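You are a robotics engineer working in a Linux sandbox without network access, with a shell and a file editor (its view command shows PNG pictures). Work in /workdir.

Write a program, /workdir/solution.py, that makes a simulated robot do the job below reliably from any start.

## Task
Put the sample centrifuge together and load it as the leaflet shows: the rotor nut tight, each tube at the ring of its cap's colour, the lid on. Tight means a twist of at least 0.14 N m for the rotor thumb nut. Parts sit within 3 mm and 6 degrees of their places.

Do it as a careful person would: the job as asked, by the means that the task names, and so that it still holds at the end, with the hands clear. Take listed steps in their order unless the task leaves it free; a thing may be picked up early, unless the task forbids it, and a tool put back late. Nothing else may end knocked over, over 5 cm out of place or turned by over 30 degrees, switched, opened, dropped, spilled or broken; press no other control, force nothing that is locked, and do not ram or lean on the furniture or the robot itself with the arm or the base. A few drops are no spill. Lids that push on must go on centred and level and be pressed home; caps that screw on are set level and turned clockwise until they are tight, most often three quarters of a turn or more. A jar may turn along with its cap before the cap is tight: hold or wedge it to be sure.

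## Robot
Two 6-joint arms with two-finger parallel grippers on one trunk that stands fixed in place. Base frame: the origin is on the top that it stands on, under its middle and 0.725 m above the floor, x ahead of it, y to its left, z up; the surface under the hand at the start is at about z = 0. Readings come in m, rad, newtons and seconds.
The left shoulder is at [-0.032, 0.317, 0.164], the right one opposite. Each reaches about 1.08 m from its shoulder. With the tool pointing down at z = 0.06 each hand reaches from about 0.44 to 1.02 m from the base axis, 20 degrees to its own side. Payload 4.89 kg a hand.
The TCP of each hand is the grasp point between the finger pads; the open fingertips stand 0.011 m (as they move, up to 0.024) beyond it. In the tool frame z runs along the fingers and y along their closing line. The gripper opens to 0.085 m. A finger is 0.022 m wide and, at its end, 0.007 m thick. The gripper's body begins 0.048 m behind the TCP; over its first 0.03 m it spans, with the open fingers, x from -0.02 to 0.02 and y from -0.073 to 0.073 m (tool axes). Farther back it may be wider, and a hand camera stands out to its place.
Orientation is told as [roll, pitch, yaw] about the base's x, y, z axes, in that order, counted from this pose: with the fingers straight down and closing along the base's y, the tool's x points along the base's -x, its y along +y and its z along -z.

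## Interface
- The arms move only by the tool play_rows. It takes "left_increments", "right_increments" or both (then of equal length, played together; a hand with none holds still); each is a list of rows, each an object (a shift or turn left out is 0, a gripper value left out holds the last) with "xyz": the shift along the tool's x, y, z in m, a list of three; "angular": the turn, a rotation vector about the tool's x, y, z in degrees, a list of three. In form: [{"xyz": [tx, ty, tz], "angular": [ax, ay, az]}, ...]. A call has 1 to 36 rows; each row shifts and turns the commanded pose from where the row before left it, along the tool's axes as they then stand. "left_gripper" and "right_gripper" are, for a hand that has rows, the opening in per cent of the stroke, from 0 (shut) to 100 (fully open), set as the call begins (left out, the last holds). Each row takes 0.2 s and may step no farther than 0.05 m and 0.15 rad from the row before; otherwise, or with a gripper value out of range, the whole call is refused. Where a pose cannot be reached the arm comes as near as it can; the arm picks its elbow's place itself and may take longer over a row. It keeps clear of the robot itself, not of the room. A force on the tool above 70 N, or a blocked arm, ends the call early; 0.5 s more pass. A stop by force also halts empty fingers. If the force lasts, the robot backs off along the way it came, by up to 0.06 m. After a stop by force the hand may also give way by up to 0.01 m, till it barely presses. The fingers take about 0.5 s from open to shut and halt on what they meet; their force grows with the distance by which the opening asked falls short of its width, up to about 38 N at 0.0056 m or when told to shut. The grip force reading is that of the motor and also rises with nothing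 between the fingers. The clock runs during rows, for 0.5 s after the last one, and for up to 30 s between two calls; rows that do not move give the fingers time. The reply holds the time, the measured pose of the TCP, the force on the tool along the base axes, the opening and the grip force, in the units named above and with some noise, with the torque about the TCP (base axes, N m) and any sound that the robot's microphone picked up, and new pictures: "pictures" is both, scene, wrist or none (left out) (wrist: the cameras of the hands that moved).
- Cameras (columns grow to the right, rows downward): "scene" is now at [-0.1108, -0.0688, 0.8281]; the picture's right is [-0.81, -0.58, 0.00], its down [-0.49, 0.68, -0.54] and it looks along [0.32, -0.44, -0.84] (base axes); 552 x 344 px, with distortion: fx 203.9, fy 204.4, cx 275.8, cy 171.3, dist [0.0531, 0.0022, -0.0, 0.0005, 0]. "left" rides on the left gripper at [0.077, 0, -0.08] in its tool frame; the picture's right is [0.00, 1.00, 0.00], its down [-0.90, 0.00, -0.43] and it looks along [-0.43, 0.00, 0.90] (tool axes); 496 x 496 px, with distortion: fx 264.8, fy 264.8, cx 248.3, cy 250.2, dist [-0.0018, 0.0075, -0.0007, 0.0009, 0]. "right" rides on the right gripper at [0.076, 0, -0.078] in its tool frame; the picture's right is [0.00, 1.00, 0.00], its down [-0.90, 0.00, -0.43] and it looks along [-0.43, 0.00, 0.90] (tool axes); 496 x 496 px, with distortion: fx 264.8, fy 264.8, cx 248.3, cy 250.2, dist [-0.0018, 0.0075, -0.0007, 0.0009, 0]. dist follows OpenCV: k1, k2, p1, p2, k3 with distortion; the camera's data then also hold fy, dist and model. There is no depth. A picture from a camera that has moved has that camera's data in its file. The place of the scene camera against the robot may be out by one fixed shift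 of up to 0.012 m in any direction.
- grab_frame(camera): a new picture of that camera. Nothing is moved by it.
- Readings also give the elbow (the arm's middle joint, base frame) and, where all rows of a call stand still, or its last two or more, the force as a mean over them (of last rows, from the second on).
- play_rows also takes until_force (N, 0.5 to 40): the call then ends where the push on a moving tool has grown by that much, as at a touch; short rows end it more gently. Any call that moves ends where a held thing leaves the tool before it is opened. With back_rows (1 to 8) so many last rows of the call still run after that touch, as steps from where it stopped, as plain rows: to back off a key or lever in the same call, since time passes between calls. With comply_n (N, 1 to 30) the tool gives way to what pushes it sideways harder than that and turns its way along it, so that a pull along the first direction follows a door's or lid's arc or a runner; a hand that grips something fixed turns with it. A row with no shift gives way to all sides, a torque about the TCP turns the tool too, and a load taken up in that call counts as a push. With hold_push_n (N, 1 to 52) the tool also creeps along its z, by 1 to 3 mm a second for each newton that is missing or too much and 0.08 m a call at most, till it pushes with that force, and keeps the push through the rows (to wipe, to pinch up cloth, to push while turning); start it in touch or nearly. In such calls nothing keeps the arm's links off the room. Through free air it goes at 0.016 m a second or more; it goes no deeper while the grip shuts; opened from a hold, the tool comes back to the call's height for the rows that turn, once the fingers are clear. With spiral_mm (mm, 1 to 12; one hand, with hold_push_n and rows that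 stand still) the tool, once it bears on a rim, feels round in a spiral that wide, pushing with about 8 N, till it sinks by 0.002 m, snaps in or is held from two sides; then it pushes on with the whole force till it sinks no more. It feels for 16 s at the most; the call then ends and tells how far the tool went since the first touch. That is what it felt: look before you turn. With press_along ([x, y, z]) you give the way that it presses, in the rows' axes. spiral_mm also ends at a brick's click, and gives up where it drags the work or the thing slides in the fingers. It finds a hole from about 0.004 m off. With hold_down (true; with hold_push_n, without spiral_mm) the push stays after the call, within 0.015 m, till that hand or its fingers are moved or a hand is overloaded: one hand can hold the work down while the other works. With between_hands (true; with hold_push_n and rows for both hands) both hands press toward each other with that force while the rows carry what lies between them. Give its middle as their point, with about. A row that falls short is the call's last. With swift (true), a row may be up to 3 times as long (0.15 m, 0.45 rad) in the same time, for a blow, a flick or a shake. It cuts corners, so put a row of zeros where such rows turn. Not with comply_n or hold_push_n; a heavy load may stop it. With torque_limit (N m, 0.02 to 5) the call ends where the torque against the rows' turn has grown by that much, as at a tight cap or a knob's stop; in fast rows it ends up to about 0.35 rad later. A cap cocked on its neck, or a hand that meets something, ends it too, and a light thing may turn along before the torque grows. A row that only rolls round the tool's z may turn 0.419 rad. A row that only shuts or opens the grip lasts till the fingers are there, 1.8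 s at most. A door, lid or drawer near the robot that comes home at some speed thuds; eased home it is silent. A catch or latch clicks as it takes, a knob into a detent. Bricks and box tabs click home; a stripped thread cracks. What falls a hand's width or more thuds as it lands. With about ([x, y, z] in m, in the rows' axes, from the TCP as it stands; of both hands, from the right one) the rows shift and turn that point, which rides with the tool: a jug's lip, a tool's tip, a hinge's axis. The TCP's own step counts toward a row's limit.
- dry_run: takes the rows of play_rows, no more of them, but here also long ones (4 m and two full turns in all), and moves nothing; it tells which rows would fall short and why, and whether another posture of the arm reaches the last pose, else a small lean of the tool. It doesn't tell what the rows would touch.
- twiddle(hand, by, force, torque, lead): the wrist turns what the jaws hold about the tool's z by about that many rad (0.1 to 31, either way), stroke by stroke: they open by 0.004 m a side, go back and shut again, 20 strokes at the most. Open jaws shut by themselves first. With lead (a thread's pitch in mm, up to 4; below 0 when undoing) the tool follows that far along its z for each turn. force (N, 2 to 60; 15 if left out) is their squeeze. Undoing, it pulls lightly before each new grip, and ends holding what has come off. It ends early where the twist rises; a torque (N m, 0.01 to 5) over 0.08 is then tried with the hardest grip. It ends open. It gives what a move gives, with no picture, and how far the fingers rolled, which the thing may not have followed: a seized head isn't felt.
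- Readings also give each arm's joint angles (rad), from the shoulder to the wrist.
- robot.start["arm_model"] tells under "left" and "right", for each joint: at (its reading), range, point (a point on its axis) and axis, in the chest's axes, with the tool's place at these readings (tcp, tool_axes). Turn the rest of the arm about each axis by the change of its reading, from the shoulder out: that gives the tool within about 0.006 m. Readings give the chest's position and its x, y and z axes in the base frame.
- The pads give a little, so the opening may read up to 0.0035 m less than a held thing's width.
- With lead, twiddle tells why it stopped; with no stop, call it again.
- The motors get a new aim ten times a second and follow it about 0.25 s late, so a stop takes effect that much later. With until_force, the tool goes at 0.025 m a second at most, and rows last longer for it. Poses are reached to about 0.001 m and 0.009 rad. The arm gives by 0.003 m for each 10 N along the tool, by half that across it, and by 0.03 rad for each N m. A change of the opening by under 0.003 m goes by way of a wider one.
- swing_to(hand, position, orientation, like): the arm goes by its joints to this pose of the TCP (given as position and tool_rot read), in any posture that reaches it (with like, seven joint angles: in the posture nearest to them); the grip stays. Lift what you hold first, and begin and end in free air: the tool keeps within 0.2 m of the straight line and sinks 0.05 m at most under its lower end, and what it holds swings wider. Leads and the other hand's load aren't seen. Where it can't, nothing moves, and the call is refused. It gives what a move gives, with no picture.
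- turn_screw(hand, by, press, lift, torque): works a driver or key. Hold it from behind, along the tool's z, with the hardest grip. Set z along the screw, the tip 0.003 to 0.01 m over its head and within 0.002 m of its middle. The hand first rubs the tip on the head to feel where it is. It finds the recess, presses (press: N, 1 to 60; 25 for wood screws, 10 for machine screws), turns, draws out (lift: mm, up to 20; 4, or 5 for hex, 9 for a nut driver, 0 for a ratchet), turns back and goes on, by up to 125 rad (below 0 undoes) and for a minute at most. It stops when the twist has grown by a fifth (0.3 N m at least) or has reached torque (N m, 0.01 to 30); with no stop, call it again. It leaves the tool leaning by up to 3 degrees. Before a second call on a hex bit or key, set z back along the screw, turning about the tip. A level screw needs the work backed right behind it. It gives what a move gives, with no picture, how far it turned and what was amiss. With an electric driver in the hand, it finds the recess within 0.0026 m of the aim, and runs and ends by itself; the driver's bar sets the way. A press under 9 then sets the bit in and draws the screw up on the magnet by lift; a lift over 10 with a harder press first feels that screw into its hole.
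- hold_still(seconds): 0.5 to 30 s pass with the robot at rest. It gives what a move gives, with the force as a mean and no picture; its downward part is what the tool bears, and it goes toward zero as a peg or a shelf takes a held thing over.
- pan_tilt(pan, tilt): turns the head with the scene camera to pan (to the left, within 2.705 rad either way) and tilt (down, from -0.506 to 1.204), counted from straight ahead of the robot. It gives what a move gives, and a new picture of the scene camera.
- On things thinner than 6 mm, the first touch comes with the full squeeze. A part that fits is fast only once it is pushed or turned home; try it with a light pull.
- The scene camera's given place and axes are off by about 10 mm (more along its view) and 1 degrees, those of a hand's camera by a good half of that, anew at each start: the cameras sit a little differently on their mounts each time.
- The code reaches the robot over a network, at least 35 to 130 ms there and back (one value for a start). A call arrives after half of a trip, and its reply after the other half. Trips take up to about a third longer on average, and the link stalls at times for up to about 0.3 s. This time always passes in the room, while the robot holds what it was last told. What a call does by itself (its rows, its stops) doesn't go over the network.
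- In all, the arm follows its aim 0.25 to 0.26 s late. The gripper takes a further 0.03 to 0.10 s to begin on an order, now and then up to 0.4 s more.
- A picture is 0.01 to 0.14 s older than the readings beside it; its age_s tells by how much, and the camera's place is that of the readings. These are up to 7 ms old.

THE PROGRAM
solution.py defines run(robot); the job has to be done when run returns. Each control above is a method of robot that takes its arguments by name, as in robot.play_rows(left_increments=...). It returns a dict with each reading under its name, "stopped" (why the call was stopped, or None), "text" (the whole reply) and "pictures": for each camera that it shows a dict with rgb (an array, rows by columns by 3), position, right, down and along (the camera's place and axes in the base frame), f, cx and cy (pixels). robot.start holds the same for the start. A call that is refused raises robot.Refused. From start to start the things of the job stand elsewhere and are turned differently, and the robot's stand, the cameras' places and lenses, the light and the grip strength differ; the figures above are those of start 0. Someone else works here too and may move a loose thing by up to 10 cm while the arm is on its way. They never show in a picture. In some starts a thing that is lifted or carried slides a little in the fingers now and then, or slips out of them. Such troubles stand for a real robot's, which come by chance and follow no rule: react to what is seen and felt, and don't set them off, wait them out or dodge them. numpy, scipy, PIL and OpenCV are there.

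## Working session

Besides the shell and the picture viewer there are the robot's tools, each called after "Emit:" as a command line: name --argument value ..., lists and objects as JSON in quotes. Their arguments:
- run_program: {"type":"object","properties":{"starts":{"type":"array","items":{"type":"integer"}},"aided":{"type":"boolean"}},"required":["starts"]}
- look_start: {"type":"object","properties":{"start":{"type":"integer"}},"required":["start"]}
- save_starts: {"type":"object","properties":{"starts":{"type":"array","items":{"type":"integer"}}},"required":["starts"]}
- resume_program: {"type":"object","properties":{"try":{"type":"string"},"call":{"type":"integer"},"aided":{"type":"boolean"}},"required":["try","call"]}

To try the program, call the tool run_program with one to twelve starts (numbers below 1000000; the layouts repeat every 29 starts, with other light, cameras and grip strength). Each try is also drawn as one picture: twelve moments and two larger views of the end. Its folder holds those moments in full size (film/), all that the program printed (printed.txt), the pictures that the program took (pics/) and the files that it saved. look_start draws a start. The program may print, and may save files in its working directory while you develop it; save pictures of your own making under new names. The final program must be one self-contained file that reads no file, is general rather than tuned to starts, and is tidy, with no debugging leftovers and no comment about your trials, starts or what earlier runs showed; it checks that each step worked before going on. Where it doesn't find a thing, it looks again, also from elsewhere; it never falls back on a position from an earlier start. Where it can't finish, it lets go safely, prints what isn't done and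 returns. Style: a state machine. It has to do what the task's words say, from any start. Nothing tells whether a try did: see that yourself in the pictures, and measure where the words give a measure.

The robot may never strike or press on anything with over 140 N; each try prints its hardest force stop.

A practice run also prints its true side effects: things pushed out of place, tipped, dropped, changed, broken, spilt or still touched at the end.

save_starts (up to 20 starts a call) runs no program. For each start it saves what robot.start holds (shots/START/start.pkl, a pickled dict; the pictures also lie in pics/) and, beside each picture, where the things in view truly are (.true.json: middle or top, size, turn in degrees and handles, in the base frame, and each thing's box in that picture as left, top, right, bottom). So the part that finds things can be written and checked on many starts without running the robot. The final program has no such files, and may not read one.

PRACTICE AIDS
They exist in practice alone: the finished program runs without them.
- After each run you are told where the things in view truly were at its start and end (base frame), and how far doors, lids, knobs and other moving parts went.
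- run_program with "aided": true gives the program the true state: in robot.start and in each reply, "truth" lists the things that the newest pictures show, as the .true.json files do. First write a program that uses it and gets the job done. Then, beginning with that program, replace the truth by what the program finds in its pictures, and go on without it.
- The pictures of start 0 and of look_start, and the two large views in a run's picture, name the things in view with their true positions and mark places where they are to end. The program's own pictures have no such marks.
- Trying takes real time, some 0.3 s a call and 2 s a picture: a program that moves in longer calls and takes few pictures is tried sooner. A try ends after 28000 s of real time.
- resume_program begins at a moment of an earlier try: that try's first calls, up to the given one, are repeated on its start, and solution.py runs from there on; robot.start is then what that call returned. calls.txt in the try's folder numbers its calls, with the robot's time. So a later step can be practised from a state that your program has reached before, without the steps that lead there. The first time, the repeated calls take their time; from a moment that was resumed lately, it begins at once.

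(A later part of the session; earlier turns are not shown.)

```bash
cd /workdir; cat src/cc_find.py src/f_scout.py
```

```text
# ---------------------------------------------------------------- finding the parts

@dataclass(eq=False)
class Thing:
    """A part on the bench."""
    kind: Kind
    place: Place
    score: float
    colour: str = ""
    failures: list = field(default_factory=list)        # the grips (hand, pose) that did not work

    @property
    def xy(self):
        return self.place.origin[:2]

    @property
    def sure(self):
        return self.score > (0.4 if self.kind.radius > 0.05 else 0.85)

    def cylinders(self):
        """Upright cylinders (x, y, radius, top) that hold it."""
        kind, z = self.kind, self.place.origin[2]
        if kind is BASE:
            corners = self.place.at(circle(0.1, 0.05, 4))
            return [(*self.xy, kind.radius, kind.height), (*self.xy, 0.06, 0.163),
                    *((x, y, 0.036, top) for x, y, top in corners)]
        if kind in (ROTOR, LID):
            return [(*self.xy, kind.radius, z + kind.floor), (*self.xy, kind.width / 2, z + kind.height)]
        return [(*self.xy, kind.radius, z + kind.height)]


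def chroma(rgb):
    """Hue angle and saturation."""
    red, green, blue = np.moveaxis(rgb, -1, 0)
    return np.arctan2(0.866 * (green - blue), red - (green + blue) / 2), 1 - rgb.min(-1) / (rgb.max(-1) + 0.02)


def tinted(rgb, colour, least=0.3):
    hue, saturation = chroma(rgb)
    middle, spread = HUES[colour]
    return (np.abs(wrap(hue - middle)) < spread) & (saturation > least)


def band(view, middle, inner, outer, count=24):
    """Colours on a level annulus, by radius and angle."""
    return view.colours(middle + np.linspace(inner, outer, 3)[:, None, None] * circle(1.0, 0.0, count))[0]


def edge_field(view, xs, ys, z):
    """The doubled direction of the edges in a level plane, of length near 1 where they are clear."""
    pixels = view.project(grid(xs, ys, z)).astype(np.float32)
    tones = cv2.remap(view.tones, pixels, None, cv2.INTER_LINEAR)
    return doubled_edges(tones, 0.144 * (xs[1] - xs[0])) * view.free(pixels)


def roundness(field, radius, spread):
    """At each cell, how well the edges follow a circle round it. Lengths are in cells."""
    reach = math.ceil(radius + 2 * spread)
    x, y = np.mgrid[-reach:reach + 1, -reach:reach + 1]
    ring = np.exp(-0.5 * ((np.hypot(x, y) - radius) / spread) ** 2)
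    angle = 2 * np.arctan2(x, y)
    return sum(cv2.filter2D(part, -1, (ring * wave(angle) / ring.sum()).astype(np.float32),
                            borderType=cv2.BORDER_CONSTANT) for part, wave in zip(field, (np.cos, np.sin)))


def brightness(colours):
    return float(np.median(colours.mean(-1))) + 0.01


def rotor_pattern(view, origin):
    """The yaw of the slot, which lies across the red rings, and how well the rings' colours fit it."""
    yaws = np.radians(np.arange(0, 180, 3))
    rims = ring_middles()[:, None] + circle(0.015, 0.0, 12)
    points = np.array([Place.upright(origin, origin[2], yaw).at(rims) for yaw in yaws])
    colours = view.colours(points.reshape(len(yaws), -1, 3))[0].reshape(len(yaws), 3, -1, 3)
    red, yellow, blue = (tinted(colours, colour).mean(2) for colour in COLOURS)
    shares = (red[:, 0] + np.maximum(yellow[:, 1] + blue[:, 2], blue[:, 1] + yellow[:, 2])) / 3
    weights = np.maximum(shares - 0.7 * shares.max(), 0)
    return float(np.angle(weights @ np.exp(2j * yaws)) / 2), float(shares.max())


def likeness(view, kind, origin):
    """How well the colours fit this kind of part, from 0 to 1, and a tube's colour."""
    top = origin + kind.height * UP
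    if kind is ROTOR:
        return ramp(rotor_pattern(view, origin)[1], 0.15, 0.4), ""
    if kind is TUBE:
        cap = band(view, top, 0.001, 0.007)
        share, colour = max((tinted(cap, colour, 0.25).mean(), colour) for colour in COLOURS)
        return ramp(share, 0.5, 0.9), colour
    if kind in (WASHER, NUT):
        hole, face = band(view, top, 0.0, 0.002), band(view, top, 0.0075, 0.013)
        level = brightness(face)
        pierced = np.linalg.norm(hole.mean((0, 1)) - face.mean((0, 1))) / level
        uneven = np.linalg.norm(face[0].mean(0) - face[-1].mean(0)) / level
        glare = 0.7 * ramp(level / brightness(band(view, top, 0.021, 0.026)), 1.1, 1.3) * (kind is WASHER)
        paint = ramp(tinted(face, "green" if kind is NUT else "yellow", 0.2).mean(), 0.5, 0.9)
        return max(paint, glare) * ramp(pierced - uneven, 0.0, 0.2), ""
    if kind is BUCKET:
        inside, rim, beside = (band(view, top, *radii) for radii in ((0.002, 0.0075), (0.011, 0.013), (0.017, 0.021)))
        painted = max(tinted(part, colour).mean() for part in (inside, rim) for colour in ("red", "yellow", "green"))
        hollow = ramp(max(brightness(rim), brightness(beside)) / brightness(inside), 0.95, 1.3)
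        in_rack = ramp(brightness(beside), 1.15, 1.4) * ramp(brightness(rim) / brightness(beside), 1.1, 1.0)
        plain = ramp(painted, 0.5, 0.2) * ramp(np.median(chroma(inside)[1]), 0.45, 0.25)
        return hollow * plain * (1 - 0.5 * in_rack) * ramp(brightness(beside), 0.15, 0.4), ""
    dark, wide = band(view, top, 0.007, 0.011), band(view, origin + 0.06 * UP, 0.035, 0.055)
    warmth = float(np.median((wide[..., 0] - wide[..., 2]) / (wide.mean(-1) + 0.01)))
    tone = ramp(warmth, -0.03, 0.03) if kind is BASE else ramp(warmth, 0.06, 0.0)
    return tone * ramp(brightness(wide) / brightness(dark), 1.1, 1.5), ""


def find(view, kind, middle=None, reach=0.42, z=None):
    """Upright parts of one kind that a picture seems to show, within reach of the middle, best first."""
    z = kind.stands if z is None else z
    middle = view.ground((248, 220), z) if middle is None else middle
    step = 0.0025 if kind.radius > 0.05 else 0.0014 if reach > 0.2 else 0.001
    span = np.arange(-reach - kind.radius - 0.004, reach + kind.radius + 0.005, step)
    xs, ys = middle[0] + span, middle[1] + span
    xs = xs[(xs > BENCH[0] - kind.radius) & (xs < BENCH[1] + kind.radius)]
    if len(xs) < 3:
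        return []
    fields = {height: edge_field(view, xs, ys, z + height) for height in {mark[1] for mark in kind.marks}}
    scores = sum(share * roundness(fields[height], radius / step, 0.8) for radius, height, share in kind.marks)
    peaks = np.argwhere((scores == maximum_filter(scores, int(kind.radius / step) | 1)) & (scores > 0.22))
    things = []
    for i, j in peaks[np.argsort(-scores[tuple(peaks.T)])][:80]:
        origin = np.array([xs[i], ys[j], z])
        if apart(origin, middle) <= reach and np.linalg.norm(origin - view.eye) < 0.62:
            like, colour = likeness(view, kind, origin)
            if like * scores[i, j] > 0.2:
                yaw = rotor_pattern(view, origin)[0] if kind is ROTOR else 0.0
                things.append(Thing(kind, Place.upright(origin, z, yaw), like * float(scores[i, j]), colour))
    return sorted(things, key=lambda thing: -thing.score)


def fuse(sightings, kind):
    """Weigh what several pictures show of one kind: each that has the place in view counts for or against."""
    seeds = sorted((thing for _, things in sightings for thing in things), key=lambda thing: -thing.score)
    near = 0.025 if kind.radius > 0.05 else 0.005
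    fused = []
    for seed in seeds[:150]:
        if any(apart(seed.xy, thing.xy) < near for thing in fused):
            continue
        top, votes, spots = seed.place.at(kind.marks[0][1] * UP), [], []
        for view, things in sightings:
            alike = [thing for thing in things if apart(thing.xy, seed.xy) < near and thing.colour == seed.colour]
            trust = ramp(np.linalg.norm(top - view.eye), 0.7, 0.35)
            if alike:
                votes.append((trust * (alike[0].score - 0.25), (top - view.eye)[:2] / (top - view.eye)[2]))
                spots.append((alike[0].place.origin, trust * alike[0].score + 1e-6))
            elif view.shows(top + circle(kind.radius, 0.0, 8)):
                votes.append((-0.3 * trust, None))
        score, slants = 0.0, []
        for vote, slant in sorted(votes, key=lambda item: -item[0]):
            repeated = slant is not None and any(np.linalg.norm(slant - other) < 0.3 for other in slants)
            score += 0.2 * vote if repeated else vote
            slants += [] if slant is None else [slant]
        origin = np.average([spot for spot, _ in spots], axis=0, weights=[weight for _, weight in spots])
        fused.append(Thing(kind, seed.place._replace(origin=origin), score, seed.colour))
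    kept = []
    for thing in sorted(fused, key=lambda thing: -thing.score):
        if thing.score > 0 and all(apart(thing.xy, other.xy) > 1.8 * kind.radius for other in kept):
            kept.append(thing)
    return kept


def mount_from(views, rotor):
    """The camera's mount that makes its pictures of the rotor agree, or None if they do not."""
    seen = []
    for view in views:
        things = [thing for lift in (-0.014, -0.005, 0.005, 0.014)
                  for thing in find(view, ROTOR, rotor.origin, 0.13, rotor.origin[2] + lift)]
        if things:
            guess = max(things, key=lambda thing: thing.score).place
            alone = fit([view], ROTOR, guess, (0.005, 0.005, 0.01, 0.02, 0.02, 0.05), reaches=(6, 4, 2.5, 1.5))
            if alone.match > 0.6:
                seen.append((view, alone.place))
    if len(seen) < 4:
        return None
    first = seen[0][1]
    start, rings = Place.upright(first.origin, rotor.origin[2], first.yaw), ring_middles()
    pixels = [view.project(place.at(rings if abs(wrap(place.yaw - first.yaw)) < 1.57 else rings * (-1, -1, 1)))
              for view, place in seen]
    mount_slack = np.array([0.006, 0.006, 0.01, 0.012, 0.012, 0.012])

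    def misses(values):
        points = start.changed(np.array([*values[6:9], 0, 0, values[9]])).at(rings)
        off = [view.project(points, view.given.changed(values[:6])) - known for (view, _), known in zip(seen, pixels)]
        return np.concatenate([np.ravel(off) / 0.3, values[:6] / mount_slack, [values[8] / 0.001]])

    values = least_squares(misses, np.zeros(10), x_scale=0.01).x
    trial = [View(view.picture, view.given, values[:6], view.tool, view.opening) for view, _ in seen]
    joint = fit(trial, ROTOR, start.changed(np.array([*values[6:9], 0, 0, values[9]])),
                (0.002, 0.002, 0.001, 0, 0, 0.02), mount_slack)
    return joint.mount if joint.match > 0.7 else None


def in_hand(view, kind, held):
    """How a held part sits: as it was taken, unless a slid place fits the picture much better."""
    frame = Place(*view.tool)
    was = held.carried_by(frame)
    if kind is ROTOR:
        tight, loose = (0.002, 0.002, 0.002, 0.03, 0.03, 0.05), (0.003, 0.003, 0.003, 0.08, 0.08, 0.08)
    else:
        tight, loose = (0.0005, 0.0007, 0.0005, 0.005, 0.015, 0), (0.0015, 0.0007, 0.0015, 0.01, 0.05, 0)
    best = fit([view], kind, was, tight, reaches=(3, 2, 1.5))
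    if best.match < 0.8:
        closing = frame.axes[:, 1] @ was.axes
        outs, ups, tilts = np.mgrid[-0.009:0.0091:0.001, -0.012:0.0161:0.001, -0.4:0.41:0.04].reshape(3, -1, 1)
        changes = np.hstack([outs * np.cross(closing, UP) + ups * UP, tilts * closing])
        slid = best_fit(view, kind, was, changes, loose)
        if slid.match > max(best.match + 0.15, 0.5):
            best = slid
    return best._replace(place=best.place.within(frame))


def is_home(views, kind, seat, colour):
    """Whether the pictures show a part on this seat, and a tube with a cap of this colour."""
    seen = fit(views, kind, seat, (0.0015, 0.0015, 0, 0, 0, 0), above=ROTOR_TOP * (kind is not LID))
    if kind in (WASHER, NUT, TUBE):
        like, tint = max(likeness(view, kind, seen.place.origin) for view in views)
        if like < 0.3 or tint != colour:
            return False
    return seen.match > 0.45 and apart(seen.place.origin, seat.origin) < 0.0025


# ---------------------------------------------------------------- searching the bench

LENS_AXIS = np.array([-0.43, 0.0, 0.9026])
LENS_DOWN = np.array([-0.9026, 0.0, -0.43])


def aimed_at(target, distance, yaw, pitch, aside=0.0):
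    """The tool pose whose camera has the target in the middle of its picture, or aside of it and a little higher."""
    pose = Pose(np.asarray(target, float), yaw, pitch)
    ray = LENS_AXIS + (0, aside, 0) - 0.6 * abs(aside) * LENS_DOWN
    return pose.shifted(-pose.axes @ (LENS + distance * ray / np.linalg.norm(ray)))


def eye_of(pose):
    return pose.p + pose.axes @ LENS


class Scout:
    """Looks for parts, each time from the camera pose that shows most of what is still unknown."""
    XS, YS = np.arange(-0.06, 0.66, 0.003), np.arange(-1.2, 0.75, 0.003)

    def __init__(self, rig):
        self.rig, self.room = rig, rig.room
        self.hands = list(HANDS)        # those whose cameras can be trusted
        self.views = []
        self.bare = np.zeros((len(self.XS), len(self.YS)), np.float32)
        self.unnoted = []
        self.cells = grid(np.arange(0.0, 0.61, 0.02), np.arange(-1.2, 0.73, 0.02), 0.02).reshape(-1, 3)
        self.posts = []
        for hand, x, y, yaw in itertools.product(HANDS, (0.12, 0.22, 0.32, 0.42), np.arange(-1.0, 0.65, 0.1),
                                                 np.radians(np.arange(-180, 180, 45))):
            pose = Pose(np.array([x, y, 0.29]), yaw, 0.25)
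            if rig.arms[hand].body(pose):
                self.posts.append((hand, pose, self.sight(pose, self.cells)))

    @staticmethod
    def sight(pose, points):
        """How well each point shows from this pose, from 0 to 1, if nothing is in between."""
        local = (points - pose.p) @ pose.axes - LENS
        depth = np.maximum(local @ LENS_AXIS, 1e-3)
        across, down = np.abs(local[:, 1]) / depth, local @ LENS_DOWN / depth
        framed = (across < 0.82) & (down > -0.82) & ((down < 0.08) | (down < 0.5) & (across < 0.24))
        return (framed * np.clip((0.58 - np.linalg.norm(local, axis=1)) / 0.2, 0, 0.8)).astype(np.float32)

    def interest(self, xy, radius):
        """Weights of the bench's cells: 1 round this point, and less farther off."""
        distance = np.linalg.norm(self.cells[:, :2] - xy, axis=1)
        return np.where(distance < radius, 1.0, 0.2 * (radius / np.maximum(distance, radius)) ** 2)

    def next_view(self, unseen, doubts, views):
        """Take the most telling picture and lower the weights in unseen by what it showed.

        A doubtful thing counts where the pose shows it from another side than the views did.
        """
        rig, room = self.rig, self.room
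        unseen[self.cells[:, 1] < room.wall + 0.02] = 0
        tops = np.array([thing.place.at(thing.kind.height * UP) for thing in doubts]).reshape(-1, 3)
        eyes = [np.array([view.eye for view in views if view.shows(top[None])]).reshape(-1, 3) for top in tops]
        tall = [(*thing.xy, 0.05, 0.09) for thing in (room.base, *room.things) if thing and thing.kind.radius > 0.08]

        def gain(pose, sight, screens=NO_BALLS):
            eye = eye_of(pose)
            fresh = [not (np.linalg.norm(earlier - eye, axis=1) < 0.13).any() for earlier in eyes]
            return float(sight @ unseen + 40 * (self.sight(pose, tops) * ~hidden(eye, tops, screens)) @ fresh)

        choices = []
        for hand, pose, sight in sorted(self.posts, key=lambda post: -gain(*post[1:])):
            if len(choices) < 40 and hand in self.hands and rig.gap(hand, pose) > 0.025:
                screens = rig.screens(hand, pose)
                sight = sight * ~hidden(eye_of(pose), self.cells, np.vstack([screens, *tall]))
                choices.append((gain(pose, sight, screens), hand, pose, sight))
        for _, hand, pose, sight in sorted(choices, key=lambda choice: -choice[0])[:8]:
            try:
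                view = rig.look_from(hand, pose, STROKE)
            except NoWay:
                continue
            unseen *= 1 - sight
            return self.note(view)
        raise Trouble("no viewpoint can be reached")

    def search(self, wanted, unseen, limit, views=(), accept=lambda thing: True):
        """Take up to limit pictures, till the wanted number of each kind is sure. Returns the best finds."""
        views = [view for view in views if view.hand in self.hands]
        sightings = {kind: [(view, find(view, kind)) for view in views] for kind in wanted}
        for taken in itertools.count():
            found = [thing for kind, count in wanted.items()
                     for thing in list(filter(accept, fuse(sightings[kind], kind)))[:count]]
            doubts = [thing for thing in found if not thing.sure]
            if taken == limit or len(found) - len(doubts) == sum(wanted.values()):
                return found
            views.append(self.next_view(unseen, doubts, views))
            for kind in wanted:
                sightings[kind].append((views[-1], find(views[-1], kind)))

    def poses_round(self, hand, target, framings, pitches):
        """For each framing (least distance, aside) a pose that shows the target, from sides as unlike as may be."""
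        rig, arm, chosen = self.rig, self.rig.arms[hand], []
        rim = target + circle(0.07, 0.0, 6)
        posts = np.vstack([Room.POLE, *(each.column for each in rig.arms.values())])

        def novelty(yaw, pitch):
            return min((math.hypot(wrap(yaw - other.yaw), 2 * (pitch - other.pitch)) for other in chosen), default=1)

        for least, aside in framings:
            choices = []
            for yaw, pitch in itertools.product(np.radians(np.arange(-180, 180, 20)), pitches):
                for farther in (0.0, 0.03, 0.06, 0.1, 0.14):
                    pose = aimed_at(target, least + farther, yaw, pitch, aside)
                    if rig.gap(hand, pose) > 0.022 and not hidden(
                            eye_of(pose), rim, np.vstack([arm.body(pose).shoulder, posts])).any():
                        choices.append((novelty(yaw, pitch) * (1 - 4 * farther), pose))
                        break
            chosen += [max(choices, key=lambda choice: choice[0])[1]] if choices else []
        return sorted(chosen, key=lambda pose: arm.body(pose).roll)

    def views_round(self, hand, target, framings, pitches):
        views = []
        for pose in self.poses_round(hand, target, framings, pitches):
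            try:
                views.append(self.note(self.rig.look_from(hand, pose, STROKE)))
            except NoWay:
                continue
        return views

    def calibrate(self, hand, rotor):
        """Find how the hand's camera sits on its mount, from pictures of the rotor. Returns whether it worked."""
        framings = ((0.2, 0.0), (0.2, 0.0), (0.24, 0.45), (0.24, -0.45), (0.4, 0.4), (0.4, -0.4))
        views = self.views_round(hand, rotor.at(0.008 * UP), framings, (0.55, 0.2, -0.2))
        mount = mount_from(views, rotor)
        if mount is None:
            return False
        self.rig.mounts[hand] = mount
        for view in self.views:
            if view.hand == hand:
                view.remount(mount)
        return True

    def views_over(self, hand, target, afresh):
        """Pictures of something on the centrifuge: from where the hand is, or afresh from other sides."""
        views = self.views_round(hand, target, [(0.17, 0.0)] * 2, (0.3, 0.0)) if afresh else []
        return views or [self.rig.look(hand, STROKE)]

    def spindle(self):
        """The centrifuge's place, its x along the tang, from pictures taken straight over it."""
        guess = self.room.base.place
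        for hand in sorted(self.hands, key=lambda hand: abs(apart(self.rig.arms[hand].foot, guess.origin) - 0.55)):
            views = self.views_round(hand, guess.at(0.11 * UP), [(0.19, 0.0)] * 2, (0.445,))
            if not views:
                continue
            middle = fit(views, BASE, guess, (0.003, 0.003, 0.001, 0, 0, 0), reaches=(7, 4, 2.5)).place.origin
            fits = [fit(views, BASE, Place.upright(middle, middle[2], yaw), (0.001, 0.001, 0.001, 0, 0, 0.1))
                    for yaw in np.radians(np.arange(0, 180, 6))]
            best = max(fits, key=lambda each: each.match)
            if best.match > 0.5:
                return best.place
        raise Trouble("the spindle is not where it seemed to be")

    def spot(self, view, thing):
        """Where a close picture shows this thing: at its mapped place, or else at one near it that is not mapped."""
        kind = thing.kind
        others = [other for other in self.room.things if other is not thing]
        finds = [each for each in find(view, kind, thing.xy, 0.13) if each.colour == thing.colour
                 and all(apart(each.xy, other.xy) > 0.8 * other.kind.radius for other in others)]
        slack = (0.002, 0.002, 0, 0, 0, 0.05 * (kind is ROTOR))
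        if kind is not ROTOR and not any(apart(each.xy, thing.xy) <= 0.012 for each in finds):
            changes = np.pad(np.mgrid[-0.005:0.0051:0.001, -0.005:0.0051:0.001].reshape(2, -1).T, ((0, 0), (0, 4)))
            seen = best_fit(view, kind, thing.place, changes, slack)
            if seen.match > 0.65:
                return seen.place
        for each in sorted(finds, key=lambda each: apart(each.xy, thing.xy) > 0.012):
            seen = fit([view], kind, each.place, slack)
            stayed = apart(each.xy, thing.xy) <= 0.012
            if seen.match > 0.4 if stayed else seen.match > 0.6 and each.score > 0.45:
                return seen.place
        return None

    def note(self, view):
        self.views.append(view)
        self.unnoted.append(view)
        return view

    def clearance(self, points):
        """How far round each point the bench is plain and grey, in the picture that shows most of it so."""
        cells = grid(self.XS, self.YS, 0.0)
        while self.unnoted:
            view = self.unnoted.pop()
            if view.hand in self.hands:
                rgb, seen = view.colours(cells)
                plain = seen & (view.roughness(cells) < 0.09) & (chroma(rgb)[1] < 0.3) & (rgb.mean(-1) > 0.25)
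                plain &= np.linalg.norm(cells - view.eye, axis=2) < 0.6
                self.bare = np.maximum(self.bare, 0.003 * cv2.distanceTransform(
                    np.pad(plain, 1).astype(np.uint8), cv2.DIST_L2, 5)[1:-1, 1:-1])
        rows, columns = (np.searchsorted(axis[:-1], values) for axis, values in zip((self.XS, self.YS), points.T))
        return self.bare[rows, columns]
```

```bash
cd /workdir; cat src/d_room.py src/g_plan.py
```

```text
# ---------------------------------------------------------------- the room and the moves through it

class Trouble(Exception):
    """A step did not work out."""


class NoWay(Trouble):
    """A move was not begun, as no safe way was found for it."""


class Room:
    """What the arms must keep clear of."""
    POLE = np.vstack([chain((0, 0, 0), (0, 0, 0.18), 0.05, 5), chain((0, 0, 0.2), (-0.05, 0, 0.9), 0.035, 14)])

    def __init__(self):
        self.wall = -0.5            # y of the wall at the bench's right end
        self.back = 0.62            # x of the wall behind the bench; leaflets lean on it
        self.clutter = 0.16         # what is not mapped stays below this
        self.base = None
        self.things = []
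        self.nooks = []             # points known to lie in front of the leaflets

    def add(self, thing):
        self.things.append(thing)
        self.nooks.append(thing.xy + (thing.kind.radius + 0.015, 0))

    def remove(self, thing):
        if thing in self.things:
            self.things.remove(thing)

    def wall_gap(self, balls):
        x, y, z, radius = balls.T
        foot = np.full(len(balls), self.back - 0.235)
        for nook in self.nooks:
            if nook[0] > self.back - 0.235:
                foot = np.where(np.abs(y - nook[1]) < 0.11, np.maximum(foot, nook[0]), foot)
        leaflets = np.maximum((foot - x) * 0.81 + z * 0.59, z - 0.27)
        return float((np.minimum(np.minimum(y - self.wall, self.back + 0.02 - x), leaflets) - radius).min())

    def thing_gap(self, balls, skip=()):
        things = [thing for thing in (self.base, *self.things) if thing and thing not in skip]
        if not things or not len(balls):
            return 1.0
        x, y, radius, top = np.array([row for thing in things for row in thing.cylinders()]).T
        side = np.hypot(balls[:, :1] - x, balls[:, 1:2] - y) - radius
        above = balls[:, 2:3] - top
        gaps = np.where((side > 0) & (above > 0), np.hypot(side, above), np.maximum(side, above))
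        return float((gaps - balls[:, 3:]).min())


def shortest_path(start, goal, stations, leg):
    """A* search from start to goal by way of the stations; leg gives the poses between two, or None."""
    def distance(a, b):
        return np.linalg.norm(a.p - b.p) + 0.03 * abs(wrap(a.yaw - b.yaw)) + 0.03

    nodes, paths, queue = [start, goal, *stations], {}, [(0.0, 0.0, 0, 0)]
    for _ in range(600):
        while queue and queue[0][2] in paths:
            heapq.heappop(queue)
        if not queue:
            break
        _, cost, index, parent = heapq.heappop(queue)
        poses = leg(nodes[parent], nodes[index]) if index else []
        if poses is None:
            continue
        paths[index] = paths.get(parent, []) + poses
        if index == 1:
            return paths[index]
        for other, node in enumerate(nodes):
            if other not in paths:
                total = cost + distance(nodes[index], node)
                heapq.heappush(queue, (total + 1.5 * distance(node, goal), total, other, index))
    return None


class Rig:
    """The robot with its newest readings, its commanded poses and safe moves."""
    SAFE = 0.008        # the least gap that a planned pose may leave

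    def __init__(self, robot, room):
        self.robot, self.room = robot, room
        self.readings = dict(robot.start)
        self.arms = {hand: Arm(hand, robot.start["arm_model"][hand]) for hand in HANDS}
        self.aim = {hand: self.frame(hand) for hand in HANDS}
        self.lenses = {hand: camera_of(robot.start["pictures"][hand]).within(self.frame(hand)) for hand in HANDS}
        self.mounts = {hand: np.zeros(6) for hand in HANDS}
        self.loads = {hand: NO_BALLS for hand in HANDS}
        self.rests = {hand: self.rest_poses(self.arms[hand]) for hand in HANDS}
        self.stops = {hand: min(0.26, self.housing_angle(hand) - 0.02) for hand in HANDS}

    @staticmethod
    def other(hand):
        return HANDS[hand == "left"]

    @staticmethod
    def rest_poses(arm):
        """Poses high over the bench, to wait in or to pass through, each with its balls."""
        rests = []
        for angle, radius, z in itertools.product(np.radians(np.arange(-150, 151, 15)),
                                                  (0.3, 0.42, 0.55), (0.36, 0.5, 0.62)):
            pose = Pose(point(arm.foot + radius * heading(angle), z), angle)
            body = arm.body(pose)
            if body and pose.p[0] > -0.2:
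                rests.append((pose, body.balls))
        return rests

    # readings

    def frame(self, hand):
        turn = Rotation.from_euler("xyz", self.readings[f"{hand}_tool_rot"]).as_matrix()
        return Place(np.array(self.readings[f"{hand}_position"], float), turn @ Pose(UP).axes)

    def pose(self, hand):
        _, pitch, yaw = self.readings[f"{hand}_tool_rot"]
        return Pose(np.array(self.readings[f"{hand}_position"], float), yaw, pitch)

    def width(self, hand):
        return self.readings[f"{hand}_width"]

    def force(self, hand):
        return np.array(self.readings[f"{hand}_force"], float)

    def housing_angle(self, hand):
        """How far the shoulder housing points from straight ahead toward the other arm."""
        return math.pi / 2 + self.arms[hand].side * self.readings[f"{hand}_joint angles"][0]

    def balls(self, hand):
        """The balls of an arm as it stands, with its load."""
        arm, pose = self.arms[hand], self.pose(hand)
        body = arm.body(pose, self.width(hand))
        return np.vstack([arm.column, body.balls if body else placed(arm.HAND, pose),
                          placed(self.loads[hand], pose)])

    def view_of(self, hand, reply):
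        """A hand's picture. Its camera's place is reckoned from the tool's, which reads more exactly."""
        tool = self.frame(hand)
        return View(reply["pictures"][hand], self.lenses[hand].carried_by(tool), self.mounts[hand], tool,
                    self.width(hand), hand, self.screens(hand, self.pose(hand)))

    def screens(self, hand, pose):
        """Balls for those parts of the robot that may hide the bench from a hand in this pose."""
        arm = self.arms[hand]
        body = arm.body(pose)
        return np.vstack([arm.column, self.balls(self.other(hand)), Room.POLE, *([body.shoulder] if body else [])])

    # plain moves

    def call(self, control, hand, /, **arguments):
        """Run a control; after a stop the commanded pose is the measured one."""
        reply = getattr(self.robot, control)(**arguments)
        self.readings.update(reply)
        if "out of reach" in reply["text"]:
            reply["stopped"] = reply["stopped"] or "out of reach"
        if reply["stopped"] or control != "play_rows" or {"hold_push_n", "comply_n"} & set(arguments):
            self.aim[hand] = self.frame(hand)
        return reply

    def rows(self, hand, poses):
        """A row for the step to each pose, each with the place that it leads to."""
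        places = [self.aim[hand], *(Place(pose.p, pose.axes) for pose in poses)]
        steps = [place.within(before) for before, place in zip(places, places[1:])]
        return [({"xyz": step.origin.tolist(), "angular": Rotation.from_matrix(step.axes).as_rotvec(True).tolist()}, place)
                for step, place in zip(steps, places[1:])]

    def reaches(self, hand, poses):
        """Whether the controller finds all of these poses within reach, and clear of the robot itself."""
        rows = [row for row, _ in self.rows(hand, poses[::-math.ceil(len(poses) / 36)][::-1])]
        try:
            return "would fall short" not in self.robot.dry_run(**{f"{hand}_increments": rows})["text"]
        except self.robot.Refused:
            return True

    def play(self, hand, poses, opening=None, rest=0, **options):
        """Play one row to each pose, then rest for some rows. Returns the last reply."""
        steps = self.rows(hand, poses)
        steps += [({}, steps[-1][1] if steps else self.aim[hand])] * rest
        if opening is not None:
            options[f"{hand}_gripper"] = float(np.clip(100 * opening / STROKE, 0, 100))
        pictures = options.pop("pictures", "none")
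        while True:
            batch, steps = steps[:36], steps[36:]
            self.aim[hand] = batch[-1][1]
            options[f"{hand}_increments"] = [row for row, _ in batch]
            reply = self.call("play_rows", hand, pictures="none" if steps else pictures, **options)
            if reply["stopped"] or not steps:
                return reply

    def line(self, hand, goal, step=0.03):
        """Poses along the straight line from the commanded pose to the goal."""
        position, axes = self.aim[hand]
        yaw = math.atan2(-axes[0, 1], axes[1, 1])
        start = np.array([*position, yaw, math.atan2(axes[2, 0], -axes[2, 2])])
        end = np.array([*goal.p, yaw + wrap(goal.yaw - yaw), goal.pitch])
        count = math.ceil(max(np.linalg.norm(goal.p - position) / step, np.linalg.norm((end - start)[3:]) / 0.1, 1))
        return [Pose(row[:3], *row[3:]) for row in np.linspace(start, end, count + 1)[1:]]

    def slide(self, hand, goal, step=0.03, **options):
        return self.play(hand, self.line(hand, goal, step), **options)

    def settle(self, hand, goal, spot=(0, 0, 0)):
        """Come down to the goal in stages, each making up for what a spot of the tool frame missed sideways.

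        Returns how far the aim has to be shifted for that.
        """
        offset = np.zeros(3)
        for height in (0.012, 0.008, 0.004, 0.0):
            reply = self.slide(hand, goal.shifted(offset + height * UP), 0.005, until_force=6, rest=1)
            miss = (goal.p + goal.axes @ spot - self.frame(hand).at(spot)) * (1, 1, 0)
            if reply["stopped"] or np.linalg.norm(miss) < 0.0004:
                break
            offset += np.clip(0.8 * miss, -0.003, 0.003)
        return offset

    def look(self, hand, opening=None):
        """A picture of the hand's camera, with the arm at rest."""
        return self.view_of(hand, self.play(hand, [], opening, rest=2, pictures="wrist"))

    # planned moves

    def housing_free(self, hand, body):
        """Whether the shoulder housing, which hangs as low as the bowl's lip, misses the centrifuge."""
        arm = self.arms[hand]
        if self.stops:
            return wrap(arm.side * bearing(body.aside) - math.pi / 2) + math.pi / 2 > self.stops[hand]
        offset = self.room.base.place.origin - arm.foot
        along, across = offset @ body.aside, abs(np.cross(offset, body.aside)[2])
        return along < 0 or math.hypot(max(along - 0.194, 0), max(across - 0.018, 0)) > 0.0838

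    def gap(self, hand, pose, opening=STROKE, load=None, skip=(), low=False, others=None):
        """The smallest gap that this pose leaves.

        The fingers and the load may touch the things in skip; with low, they may near the bench.
        """
        arm, room = self.arms[hand], self.room
        body = arm.body(pose, opening)
        if body is None or not self.housing_free(hand, body):
            return -1.0
        load = placed(self.loads[hand] if load is None else load, pose)
        ends, middle = np.vstack([body.fingers, load]), np.vstack([body.links, body.hand])
        balls = np.vstack([body.shoulder, middle, ends])
        high = middle if low else np.vstack([middle, ends])
        if others is None:
            others = self.arms[self.other(hand)].column
        return min(room.wall_gap(balls[:len(balls) - low * len(load)]), room.thing_gap(middle),
                   room.thing_gap(body.shoulder, [room.base]), room.thing_gap(ends, skip) + 0.008 * low,
                   float((high[:, 2] - high[:, 3]).min()) - room.clutter + 0.015,
                   arm.self_gap(body, load) - 0.008, ball_gap(balls, np.vstack([others, Room.POLE])) - 0.008)

    def route(self, hand, goal, opening, others):
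        """Poses to the goal that leave a safe gap, or near a tight end a gap that grows from there on."""
        arm, start = self.arms[hand], self.pose(hand)
        ends = [(end, self.gap(hand, end, opening, others=others)) for end in (start, goal)]

        def clear(pose, least):
            near = [gap - 0.003 + 0.15 * np.linalg.norm(pose.p - end.p) for end, gap in ends]
            return self.gap(hand, pose, opening, others=others) >= max(min(least, *near), -0.9)

        def leg(first, last, least):
            poses = arm.sweep(first, last, 0.04 if least > self.SAFE else 0.02)
            return poses if all(clear(pose, least) for pose in poses) else None

        if min(gap for _, gap in ends) < -0.9:
            return None
        tops = [[end.at_height(max(end.p[2], z)) for end in (start, goal)] for z in (0.2, 0.25, 0.3, 0.36, 0.44)]
        for least in (0.03, 0.02, self.SAFE):
            for stops in [[], *tops]:
                legs = [leg(*pair, least) for pair in zip([start, *stops], [*stops, goal])]
                if all(legs):
                    return sum(legs, [])
            if least < 0.03:
                chance = np.random.default_rng(0)
                stations = [Pose(end.p + chance.normal(0.07 * UP, 0.07), end.yaw + chance.normal(0, 0.6),
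                                 end.pitch * chance.random()) for end in (start, goal) for _ in range(40)]
                stations += [*sum(tops, []), *(pose for pose, _ in self.rests[hand])]
                path = shortest_path(start, goal, [pose for pose in stations if clear(pose, least)],
                                     functools.partial(leg, least=least))
                if path:
                    return path
        return None

    def rests_clear_of(self, hand, balls):
        """Rest poses of a hand that are clear of the room and of these balls: the roomy and near ones first."""
        here = self.pose(hand).p
        rests = [(max(0.045 - ball_gap(own, balls), 0), np.linalg.norm(pose.p - here), pose)
                 for pose, own in self.rests[hand] if self.room.wall_gap(own) > 0.02]
        for lacking, _, pose in sorted(rests, key=lambda rest: rest[:2]):
            if lacking < 0.03 and self.gap(hand, pose) > 0.02:
                yield pose

    def can_make_way(self, hand, poses, opening):
        """Whether the other arm has a rest pose that leaves room for these poses."""
        other = self.other(hand)
        return (apart(poses[0].p, self.arms[other].foot) > 0.36
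                or next(self.rests_clear_of(other, self.swept(hand, poses, opening)), None) is not None)

    def swept(self, hand, poses, opening=STROKE):
        bodies = [self.arms[hand].body(pose, opening) for pose in poses]
        return np.vstack([self.arms[hand].column] + [body.balls for body in bodies if body]
                         + [placed(self.loads[hand], pose) for pose in poses])

    def make_way(self, hand, poses, opening=STROKE):
        """Move the other arm, if it is in the way of these poses. Returns whether they are free."""
        other, needed = self.other(hand), self.swept(hand, poses, opening)
        if ball_gap(self.balls(other)[len(self.arms[other].column):], needed) > 0.035:
            return True
        for pose in itertools.islice(self.rests_clear_of(other, np.vstack([needed, self.balls(hand)])), 6):
            path = self.route(other, pose, self.width(other), self.balls(hand))
            if path:
                self.follow(other, path)
                return True
        return False

    def follow(self, hand, path, opening=None, **options):
        reply = self.play(hand, self.line(hand, path[0], 0.045) + path[1:], opening, **options)
        miss = np.linalg.norm(self.pose(hand).p - path[-1].p)
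        if miss > 0.006:
            self.aim[hand] = self.frame(hand)
        if reply["stopped"] or miss > 0.012:
            raise Trouble(f"the {hand} arm did not arrive: {reply['stopped'] or 'it fell short'}")
        return reply

    def travel(self, hand, goal, opening=None, then=(), **options):
        """Go to a pose through free air; the other arm first makes way, also for the poses that follow."""
        other = self.other(hand)
        width = self.width(hand) if opening is None else max(opening, self.width(hand))
        path = self.route(hand, goal, width, self.arms[other].column)
        if path is None:
            raise NoWay(f"no way for the {hand} arm")
        if not self.make_way(hand, [*path[::2], goal, *then], width):
            self.step_aside(hand, [goal, *then], width)
            path = self.route(hand, goal, width, self.balls(other))
            if path is None:
                raise NoWay(f"the {other} arm is in the way")
        if not self.reaches(hand, [*path, *then]):
            raise NoWay(f"the {hand} arm would fall short")
        return self.follow(hand, path, opening, **options)

    def step_aside(self, hand, poses, opening):
        """Draw this arm back so that the other one can get out of the way of these poses."""
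        if self.make_way(hand, poses, opening):
            return
        others = self.balls(self.other(hand))
        homes = sorted(self.rests_clear_of(hand, others), key=lambda pose: self.arms[hand].side * pose.p[1])
        for home in [pose for pose in homes if pose.p[0] > 0.25][:10]:
            path = self.route(hand, home, opening, others)
            if path:
                self.follow(hand, path)
                break
        if not self.make_way(hand, poses, opening):
            raise NoWay(f"the {self.other(hand)} arm cannot make way")

    def look_from(self, hand, pose, opening=None, then=()):
        reply = self.travel(hand, pose, opening, then, rest=2, pictures="wrist")
        return self.view_of(hand, reply)



# ---------------------------------------------------------------- planning grips

YAWS = np.radians(np.arange(-180, 180, 15))
SLACK = 0.02            # how much wider than the part the fingers open
CARRY_Z = 0.19          # z of a carried part's underside over the centrifuge


class Plan(NamedTuple):
    """How to take a part. One that is not direct has to be set down and taken anew."""
    cost: float
    hand: str
    thing: Thing
    pose: Pose
    direct: bool


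def grip_pose(thing, yaw, pitch):
    """The tool pose with the pads round the part's grip and their corners clear of what is under it."""
    kind = thing.kind
    across, _, along = Pose(UP, yaw, pitch).axes.T
    tip = thing.place.at(kind.hold * UP) + kind.bite * along
    lean = abs(across[2])
    too_low = max(0.0, thing.place.origin[2] + kind.floor + 0.002 - (tip[2] - PAD * lean))
    aside = min(0.007, too_low / lean) if lean > 0.1 else 0.0
    tip += math.copysign(aside, pitch) * across + (too_low - aside * lean) / along[2] * along
    return Pose(tip - TIP * along, yaw, pitch)


def fingertip_z(pose):
    """Height of the lowest corner of the fingers."""
    return pose.p[2] - TIP * math.cos(pose.pitch) - PAD * abs(math.sin(pose.pitch))


def backed_off(pose):
    """The pose from which the hand looks at a part before it comes straight down."""
    return pose.shifted(0.07 * UP)


def lifted(pose, kind):
    return pose.shifted((0.115 if kind is TUBE else 0.07) * UP)


def held_as(thing, pose):
    """The part's place in the frame of a tool that has shut on it."""
    place = thing.place if thing.kind is ROTOR else Place.upright(thing.xy, thing.place.origin[2], pose.yaw)
    held = place.within(Place(pose.p, pose.axes))
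    return held._replace(origin=held.origin - (0, held.at(thing.kind.hold * UP)[1], 0))


def put_pose(held, origin, yaw):
    """The tool pose that has the held part upright at this point."""
    up = held.axes[:, 2]
    pose = Pose(origin, yaw, math.atan2(up[0], -up[2]))
    return pose.shifted(-pose.axes @ held.origin)


def seat_yaws(kind, held, seat):
    """Tool yaws for a seat, the best first: the slot on the tang, or the fingers along the circle of rings."""
    if kind is ROTOR:
        return seat.yaw - bearing(put_pose(held, UP, 0.0).axes @ held.axes[:, 0]) + np.array([0, math.pi])
    if kind in (BUCKET, TUBE):
        return seat.yaw + np.add.outer((0, math.pi), (0, -0.35, 0.35)).ravel()
    return YAWS


class Planner:
    """Chooses the hand and the poses for taking a part and for putting it down."""
    PITCHES = ((0.0,), (0.17, -0.17, 0.35, -0.35), (0.09, 0.26, -0.26, 0.44, -0.44, 0.52, -0.52),
               (0.6, -0.6, 0.68, -0.68, 0.76, -0.76, 0.85, 0.95))

    def __init__(self, scout):
        self.scout, self.rig, self.room = scout, scout.rig, scout.room

    def strain(self, hand, pose, gap):
        """The cost of a pose that leaves this gap."""
        arm = self.rig.arms[hand]
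        return (2 * ramp(gap, 0.03, 0.0) + 15 * ramp(gap, Rig.SAFE, 0.0) + 0.1 * abs(arm.body(pose).roll)
                + (5 if pose.pitch > 0 else 7) * abs(pose.pitch) + ramp(arm.azimuth(pose)[1], 0.65, 0.9))

    def grips(self, hand, thing, pitches, yaws=YAWS):
        """Feasible grip poses, each with its cost."""
        kind = thing.kind
        opening = kind.width + SLACK
        for pitch, yaw in itertools.product(pitches, yaws):
            pose = grip_pose(thing, yaw, pitch)
            gap = self.rig.gap(hand, pose, opening, NO_BALLS, [thing], low=True)
            if gap > 0:
                load = balls_of(kind, held_as(thing, pose))
                gap = min(gap, self.rig.gap(hand, lifted(pose, kind), opening, load, [thing], low=True),
                          self.rig.gap(hand, pose.shifted(0.035 * UP), opening, NO_BALLS, [thing], low=True))
            if gap > 0 and self.rig.can_make_way(hand, [pose, lifted(pose, kind)], opening):
                cramped = self.rig.gap(hand, pose.shifted(CARRY_Z * UP), kind.width, NO_BALLS) < Rig.SAFE
                pads = pose.p + TIP * pose.axes[:, 2] + np.outer((1, -1), (opening / 2 + 0.004) * pose.axes[:, 1])
                cluttered = ramp(self.scout.clearance(pads).min(), 0.012, 0.0) if pads[0, 2] < 0.03 else 0.0
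                failures = sum(1 + 8 * ramp(math.hypot(wrap(yaw - failed.yaw), 2 * (pitch - failed.pitch)), 0.6, 0.0)
                               for side, failed in thing.failures if side == hand)
                yield self.strain(hand, pose, gap) + 2 * cluttered + 1.5 * cramped + failures, pose

    def puts(self, hand, kind, held, origin, yaws, height):
        """Feasible poses that put a held part at a point, coming down from this height, each with its cost."""
        load = balls_of(kind, held)
        for yaw in yaws:
            pose = put_pose(held, origin, yaw)
            seated = [self.room.base] if origin[2] > 0.03 else []
            gap = self.rig.gap(hand, pose, kind.width + SLACK, load, seated, low=True)
            if gap > 0:
                over = pose.shifted((height - origin[2]) * UP)
                gap = min(gap, self.rig.gap(hand, over, kind.width + SLACK, load, seated, low=True))
            if gap > 0:
                yield self.strain(hand, pose, gap), pose

    def fits(self, hand, kind, held, seat):
        """Feasible poses that put a held part on its seat, each with its cost."""
        for cost, pose in self.puts(hand, kind, held, seat.origin, seat_yaws(kind, held, seat), CARRY_Z):
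            yield cost + (kind in (BUCKET, TUBE)) * 0.4 * abs(wrap(pose.yaw - seat.yaw)), pose

    def plans(self, thing, seat, pitches):
        """For each hand its cheapest grip, and its cheapest one that also serves at the seat."""
        for hand in self.scout.hands:
            grips = sorted(self.grips(hand, thing, pitches), key=lambda grip: grip[0])
            hopeless = set()
            for cost, pose in grips:
                if abs(pose.pitch) < 0.4 and pose.pitch not in hopeless:
                    fits = [each for each, _ in self.fits(hand, thing.kind, held_as(thing, pose), seat)]
                    if fits:
                        yield Plan(cost + min(fits), hand, thing, pose, True)
                        break
                    if thing.kind is not ROTOR:
                        hopeless.add(pose.pitch)
            if grips and thing.kind is not TUBE:
                yield Plan(grips[0][0] + 7, hand, thing, grips[0][1], False)

    def best(self, things, seat):
        """The cheapest plan for one of these things; the hand leans only as far as it has to."""
        plans = []
        for pitches, enough in zip(self.PITCHES, (4, 7, 10, 0)):
            plans += [plan._replace(cost=plan.cost + 3 * (not thing.sure))
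                      for thing in things for plan in self.plans(thing, seat, pitches)]
            if any(plan.cost < enough for plan in plans):
                break
        if not plans:
            raise Trouble(f"no grip was found for the {things[0].kind.name}")
        return min(plans, key=lambda plan: plan.cost)

    def set_downs(self, hand, kind, held, seat):
        """Poses that put a held part on bare bench, where an upright hand can take it to its seat."""
        room, here = self.room, self.rig.pose(hand).p
        spots = self.scout.cells * (1, 1, 0)
        spare = self.scout.clearance(spots) - kind.radius
        costs = (np.linalg.norm(spots - here, axis=1) + np.linalg.norm(spots - seat.origin, axis=1)
                 - 10 * np.minimum(spare, 0.04))
        for index in np.argsort(costs):
            spot = spots[index]
            ball = np.array([[*spot, kind.radius]])
            if spare[index] < 0.012 or room.thing_gap(ball) < 0.025 or room.wall_gap(ball) < 0.0:
                continue
            for _, pose in sorted(self.puts(hand, kind, held, spot, YAWS[::2], 0.08), key=lambda put: put[0])[:1]:
                thing = Thing(kind, held.carried_by(Place(pose.p, pose.axes)), 1.0)
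                if any(plan.direct and plan.cost < 4 for plan in self.plans(thing, seat, (0.0,))):
                    yield pose
```

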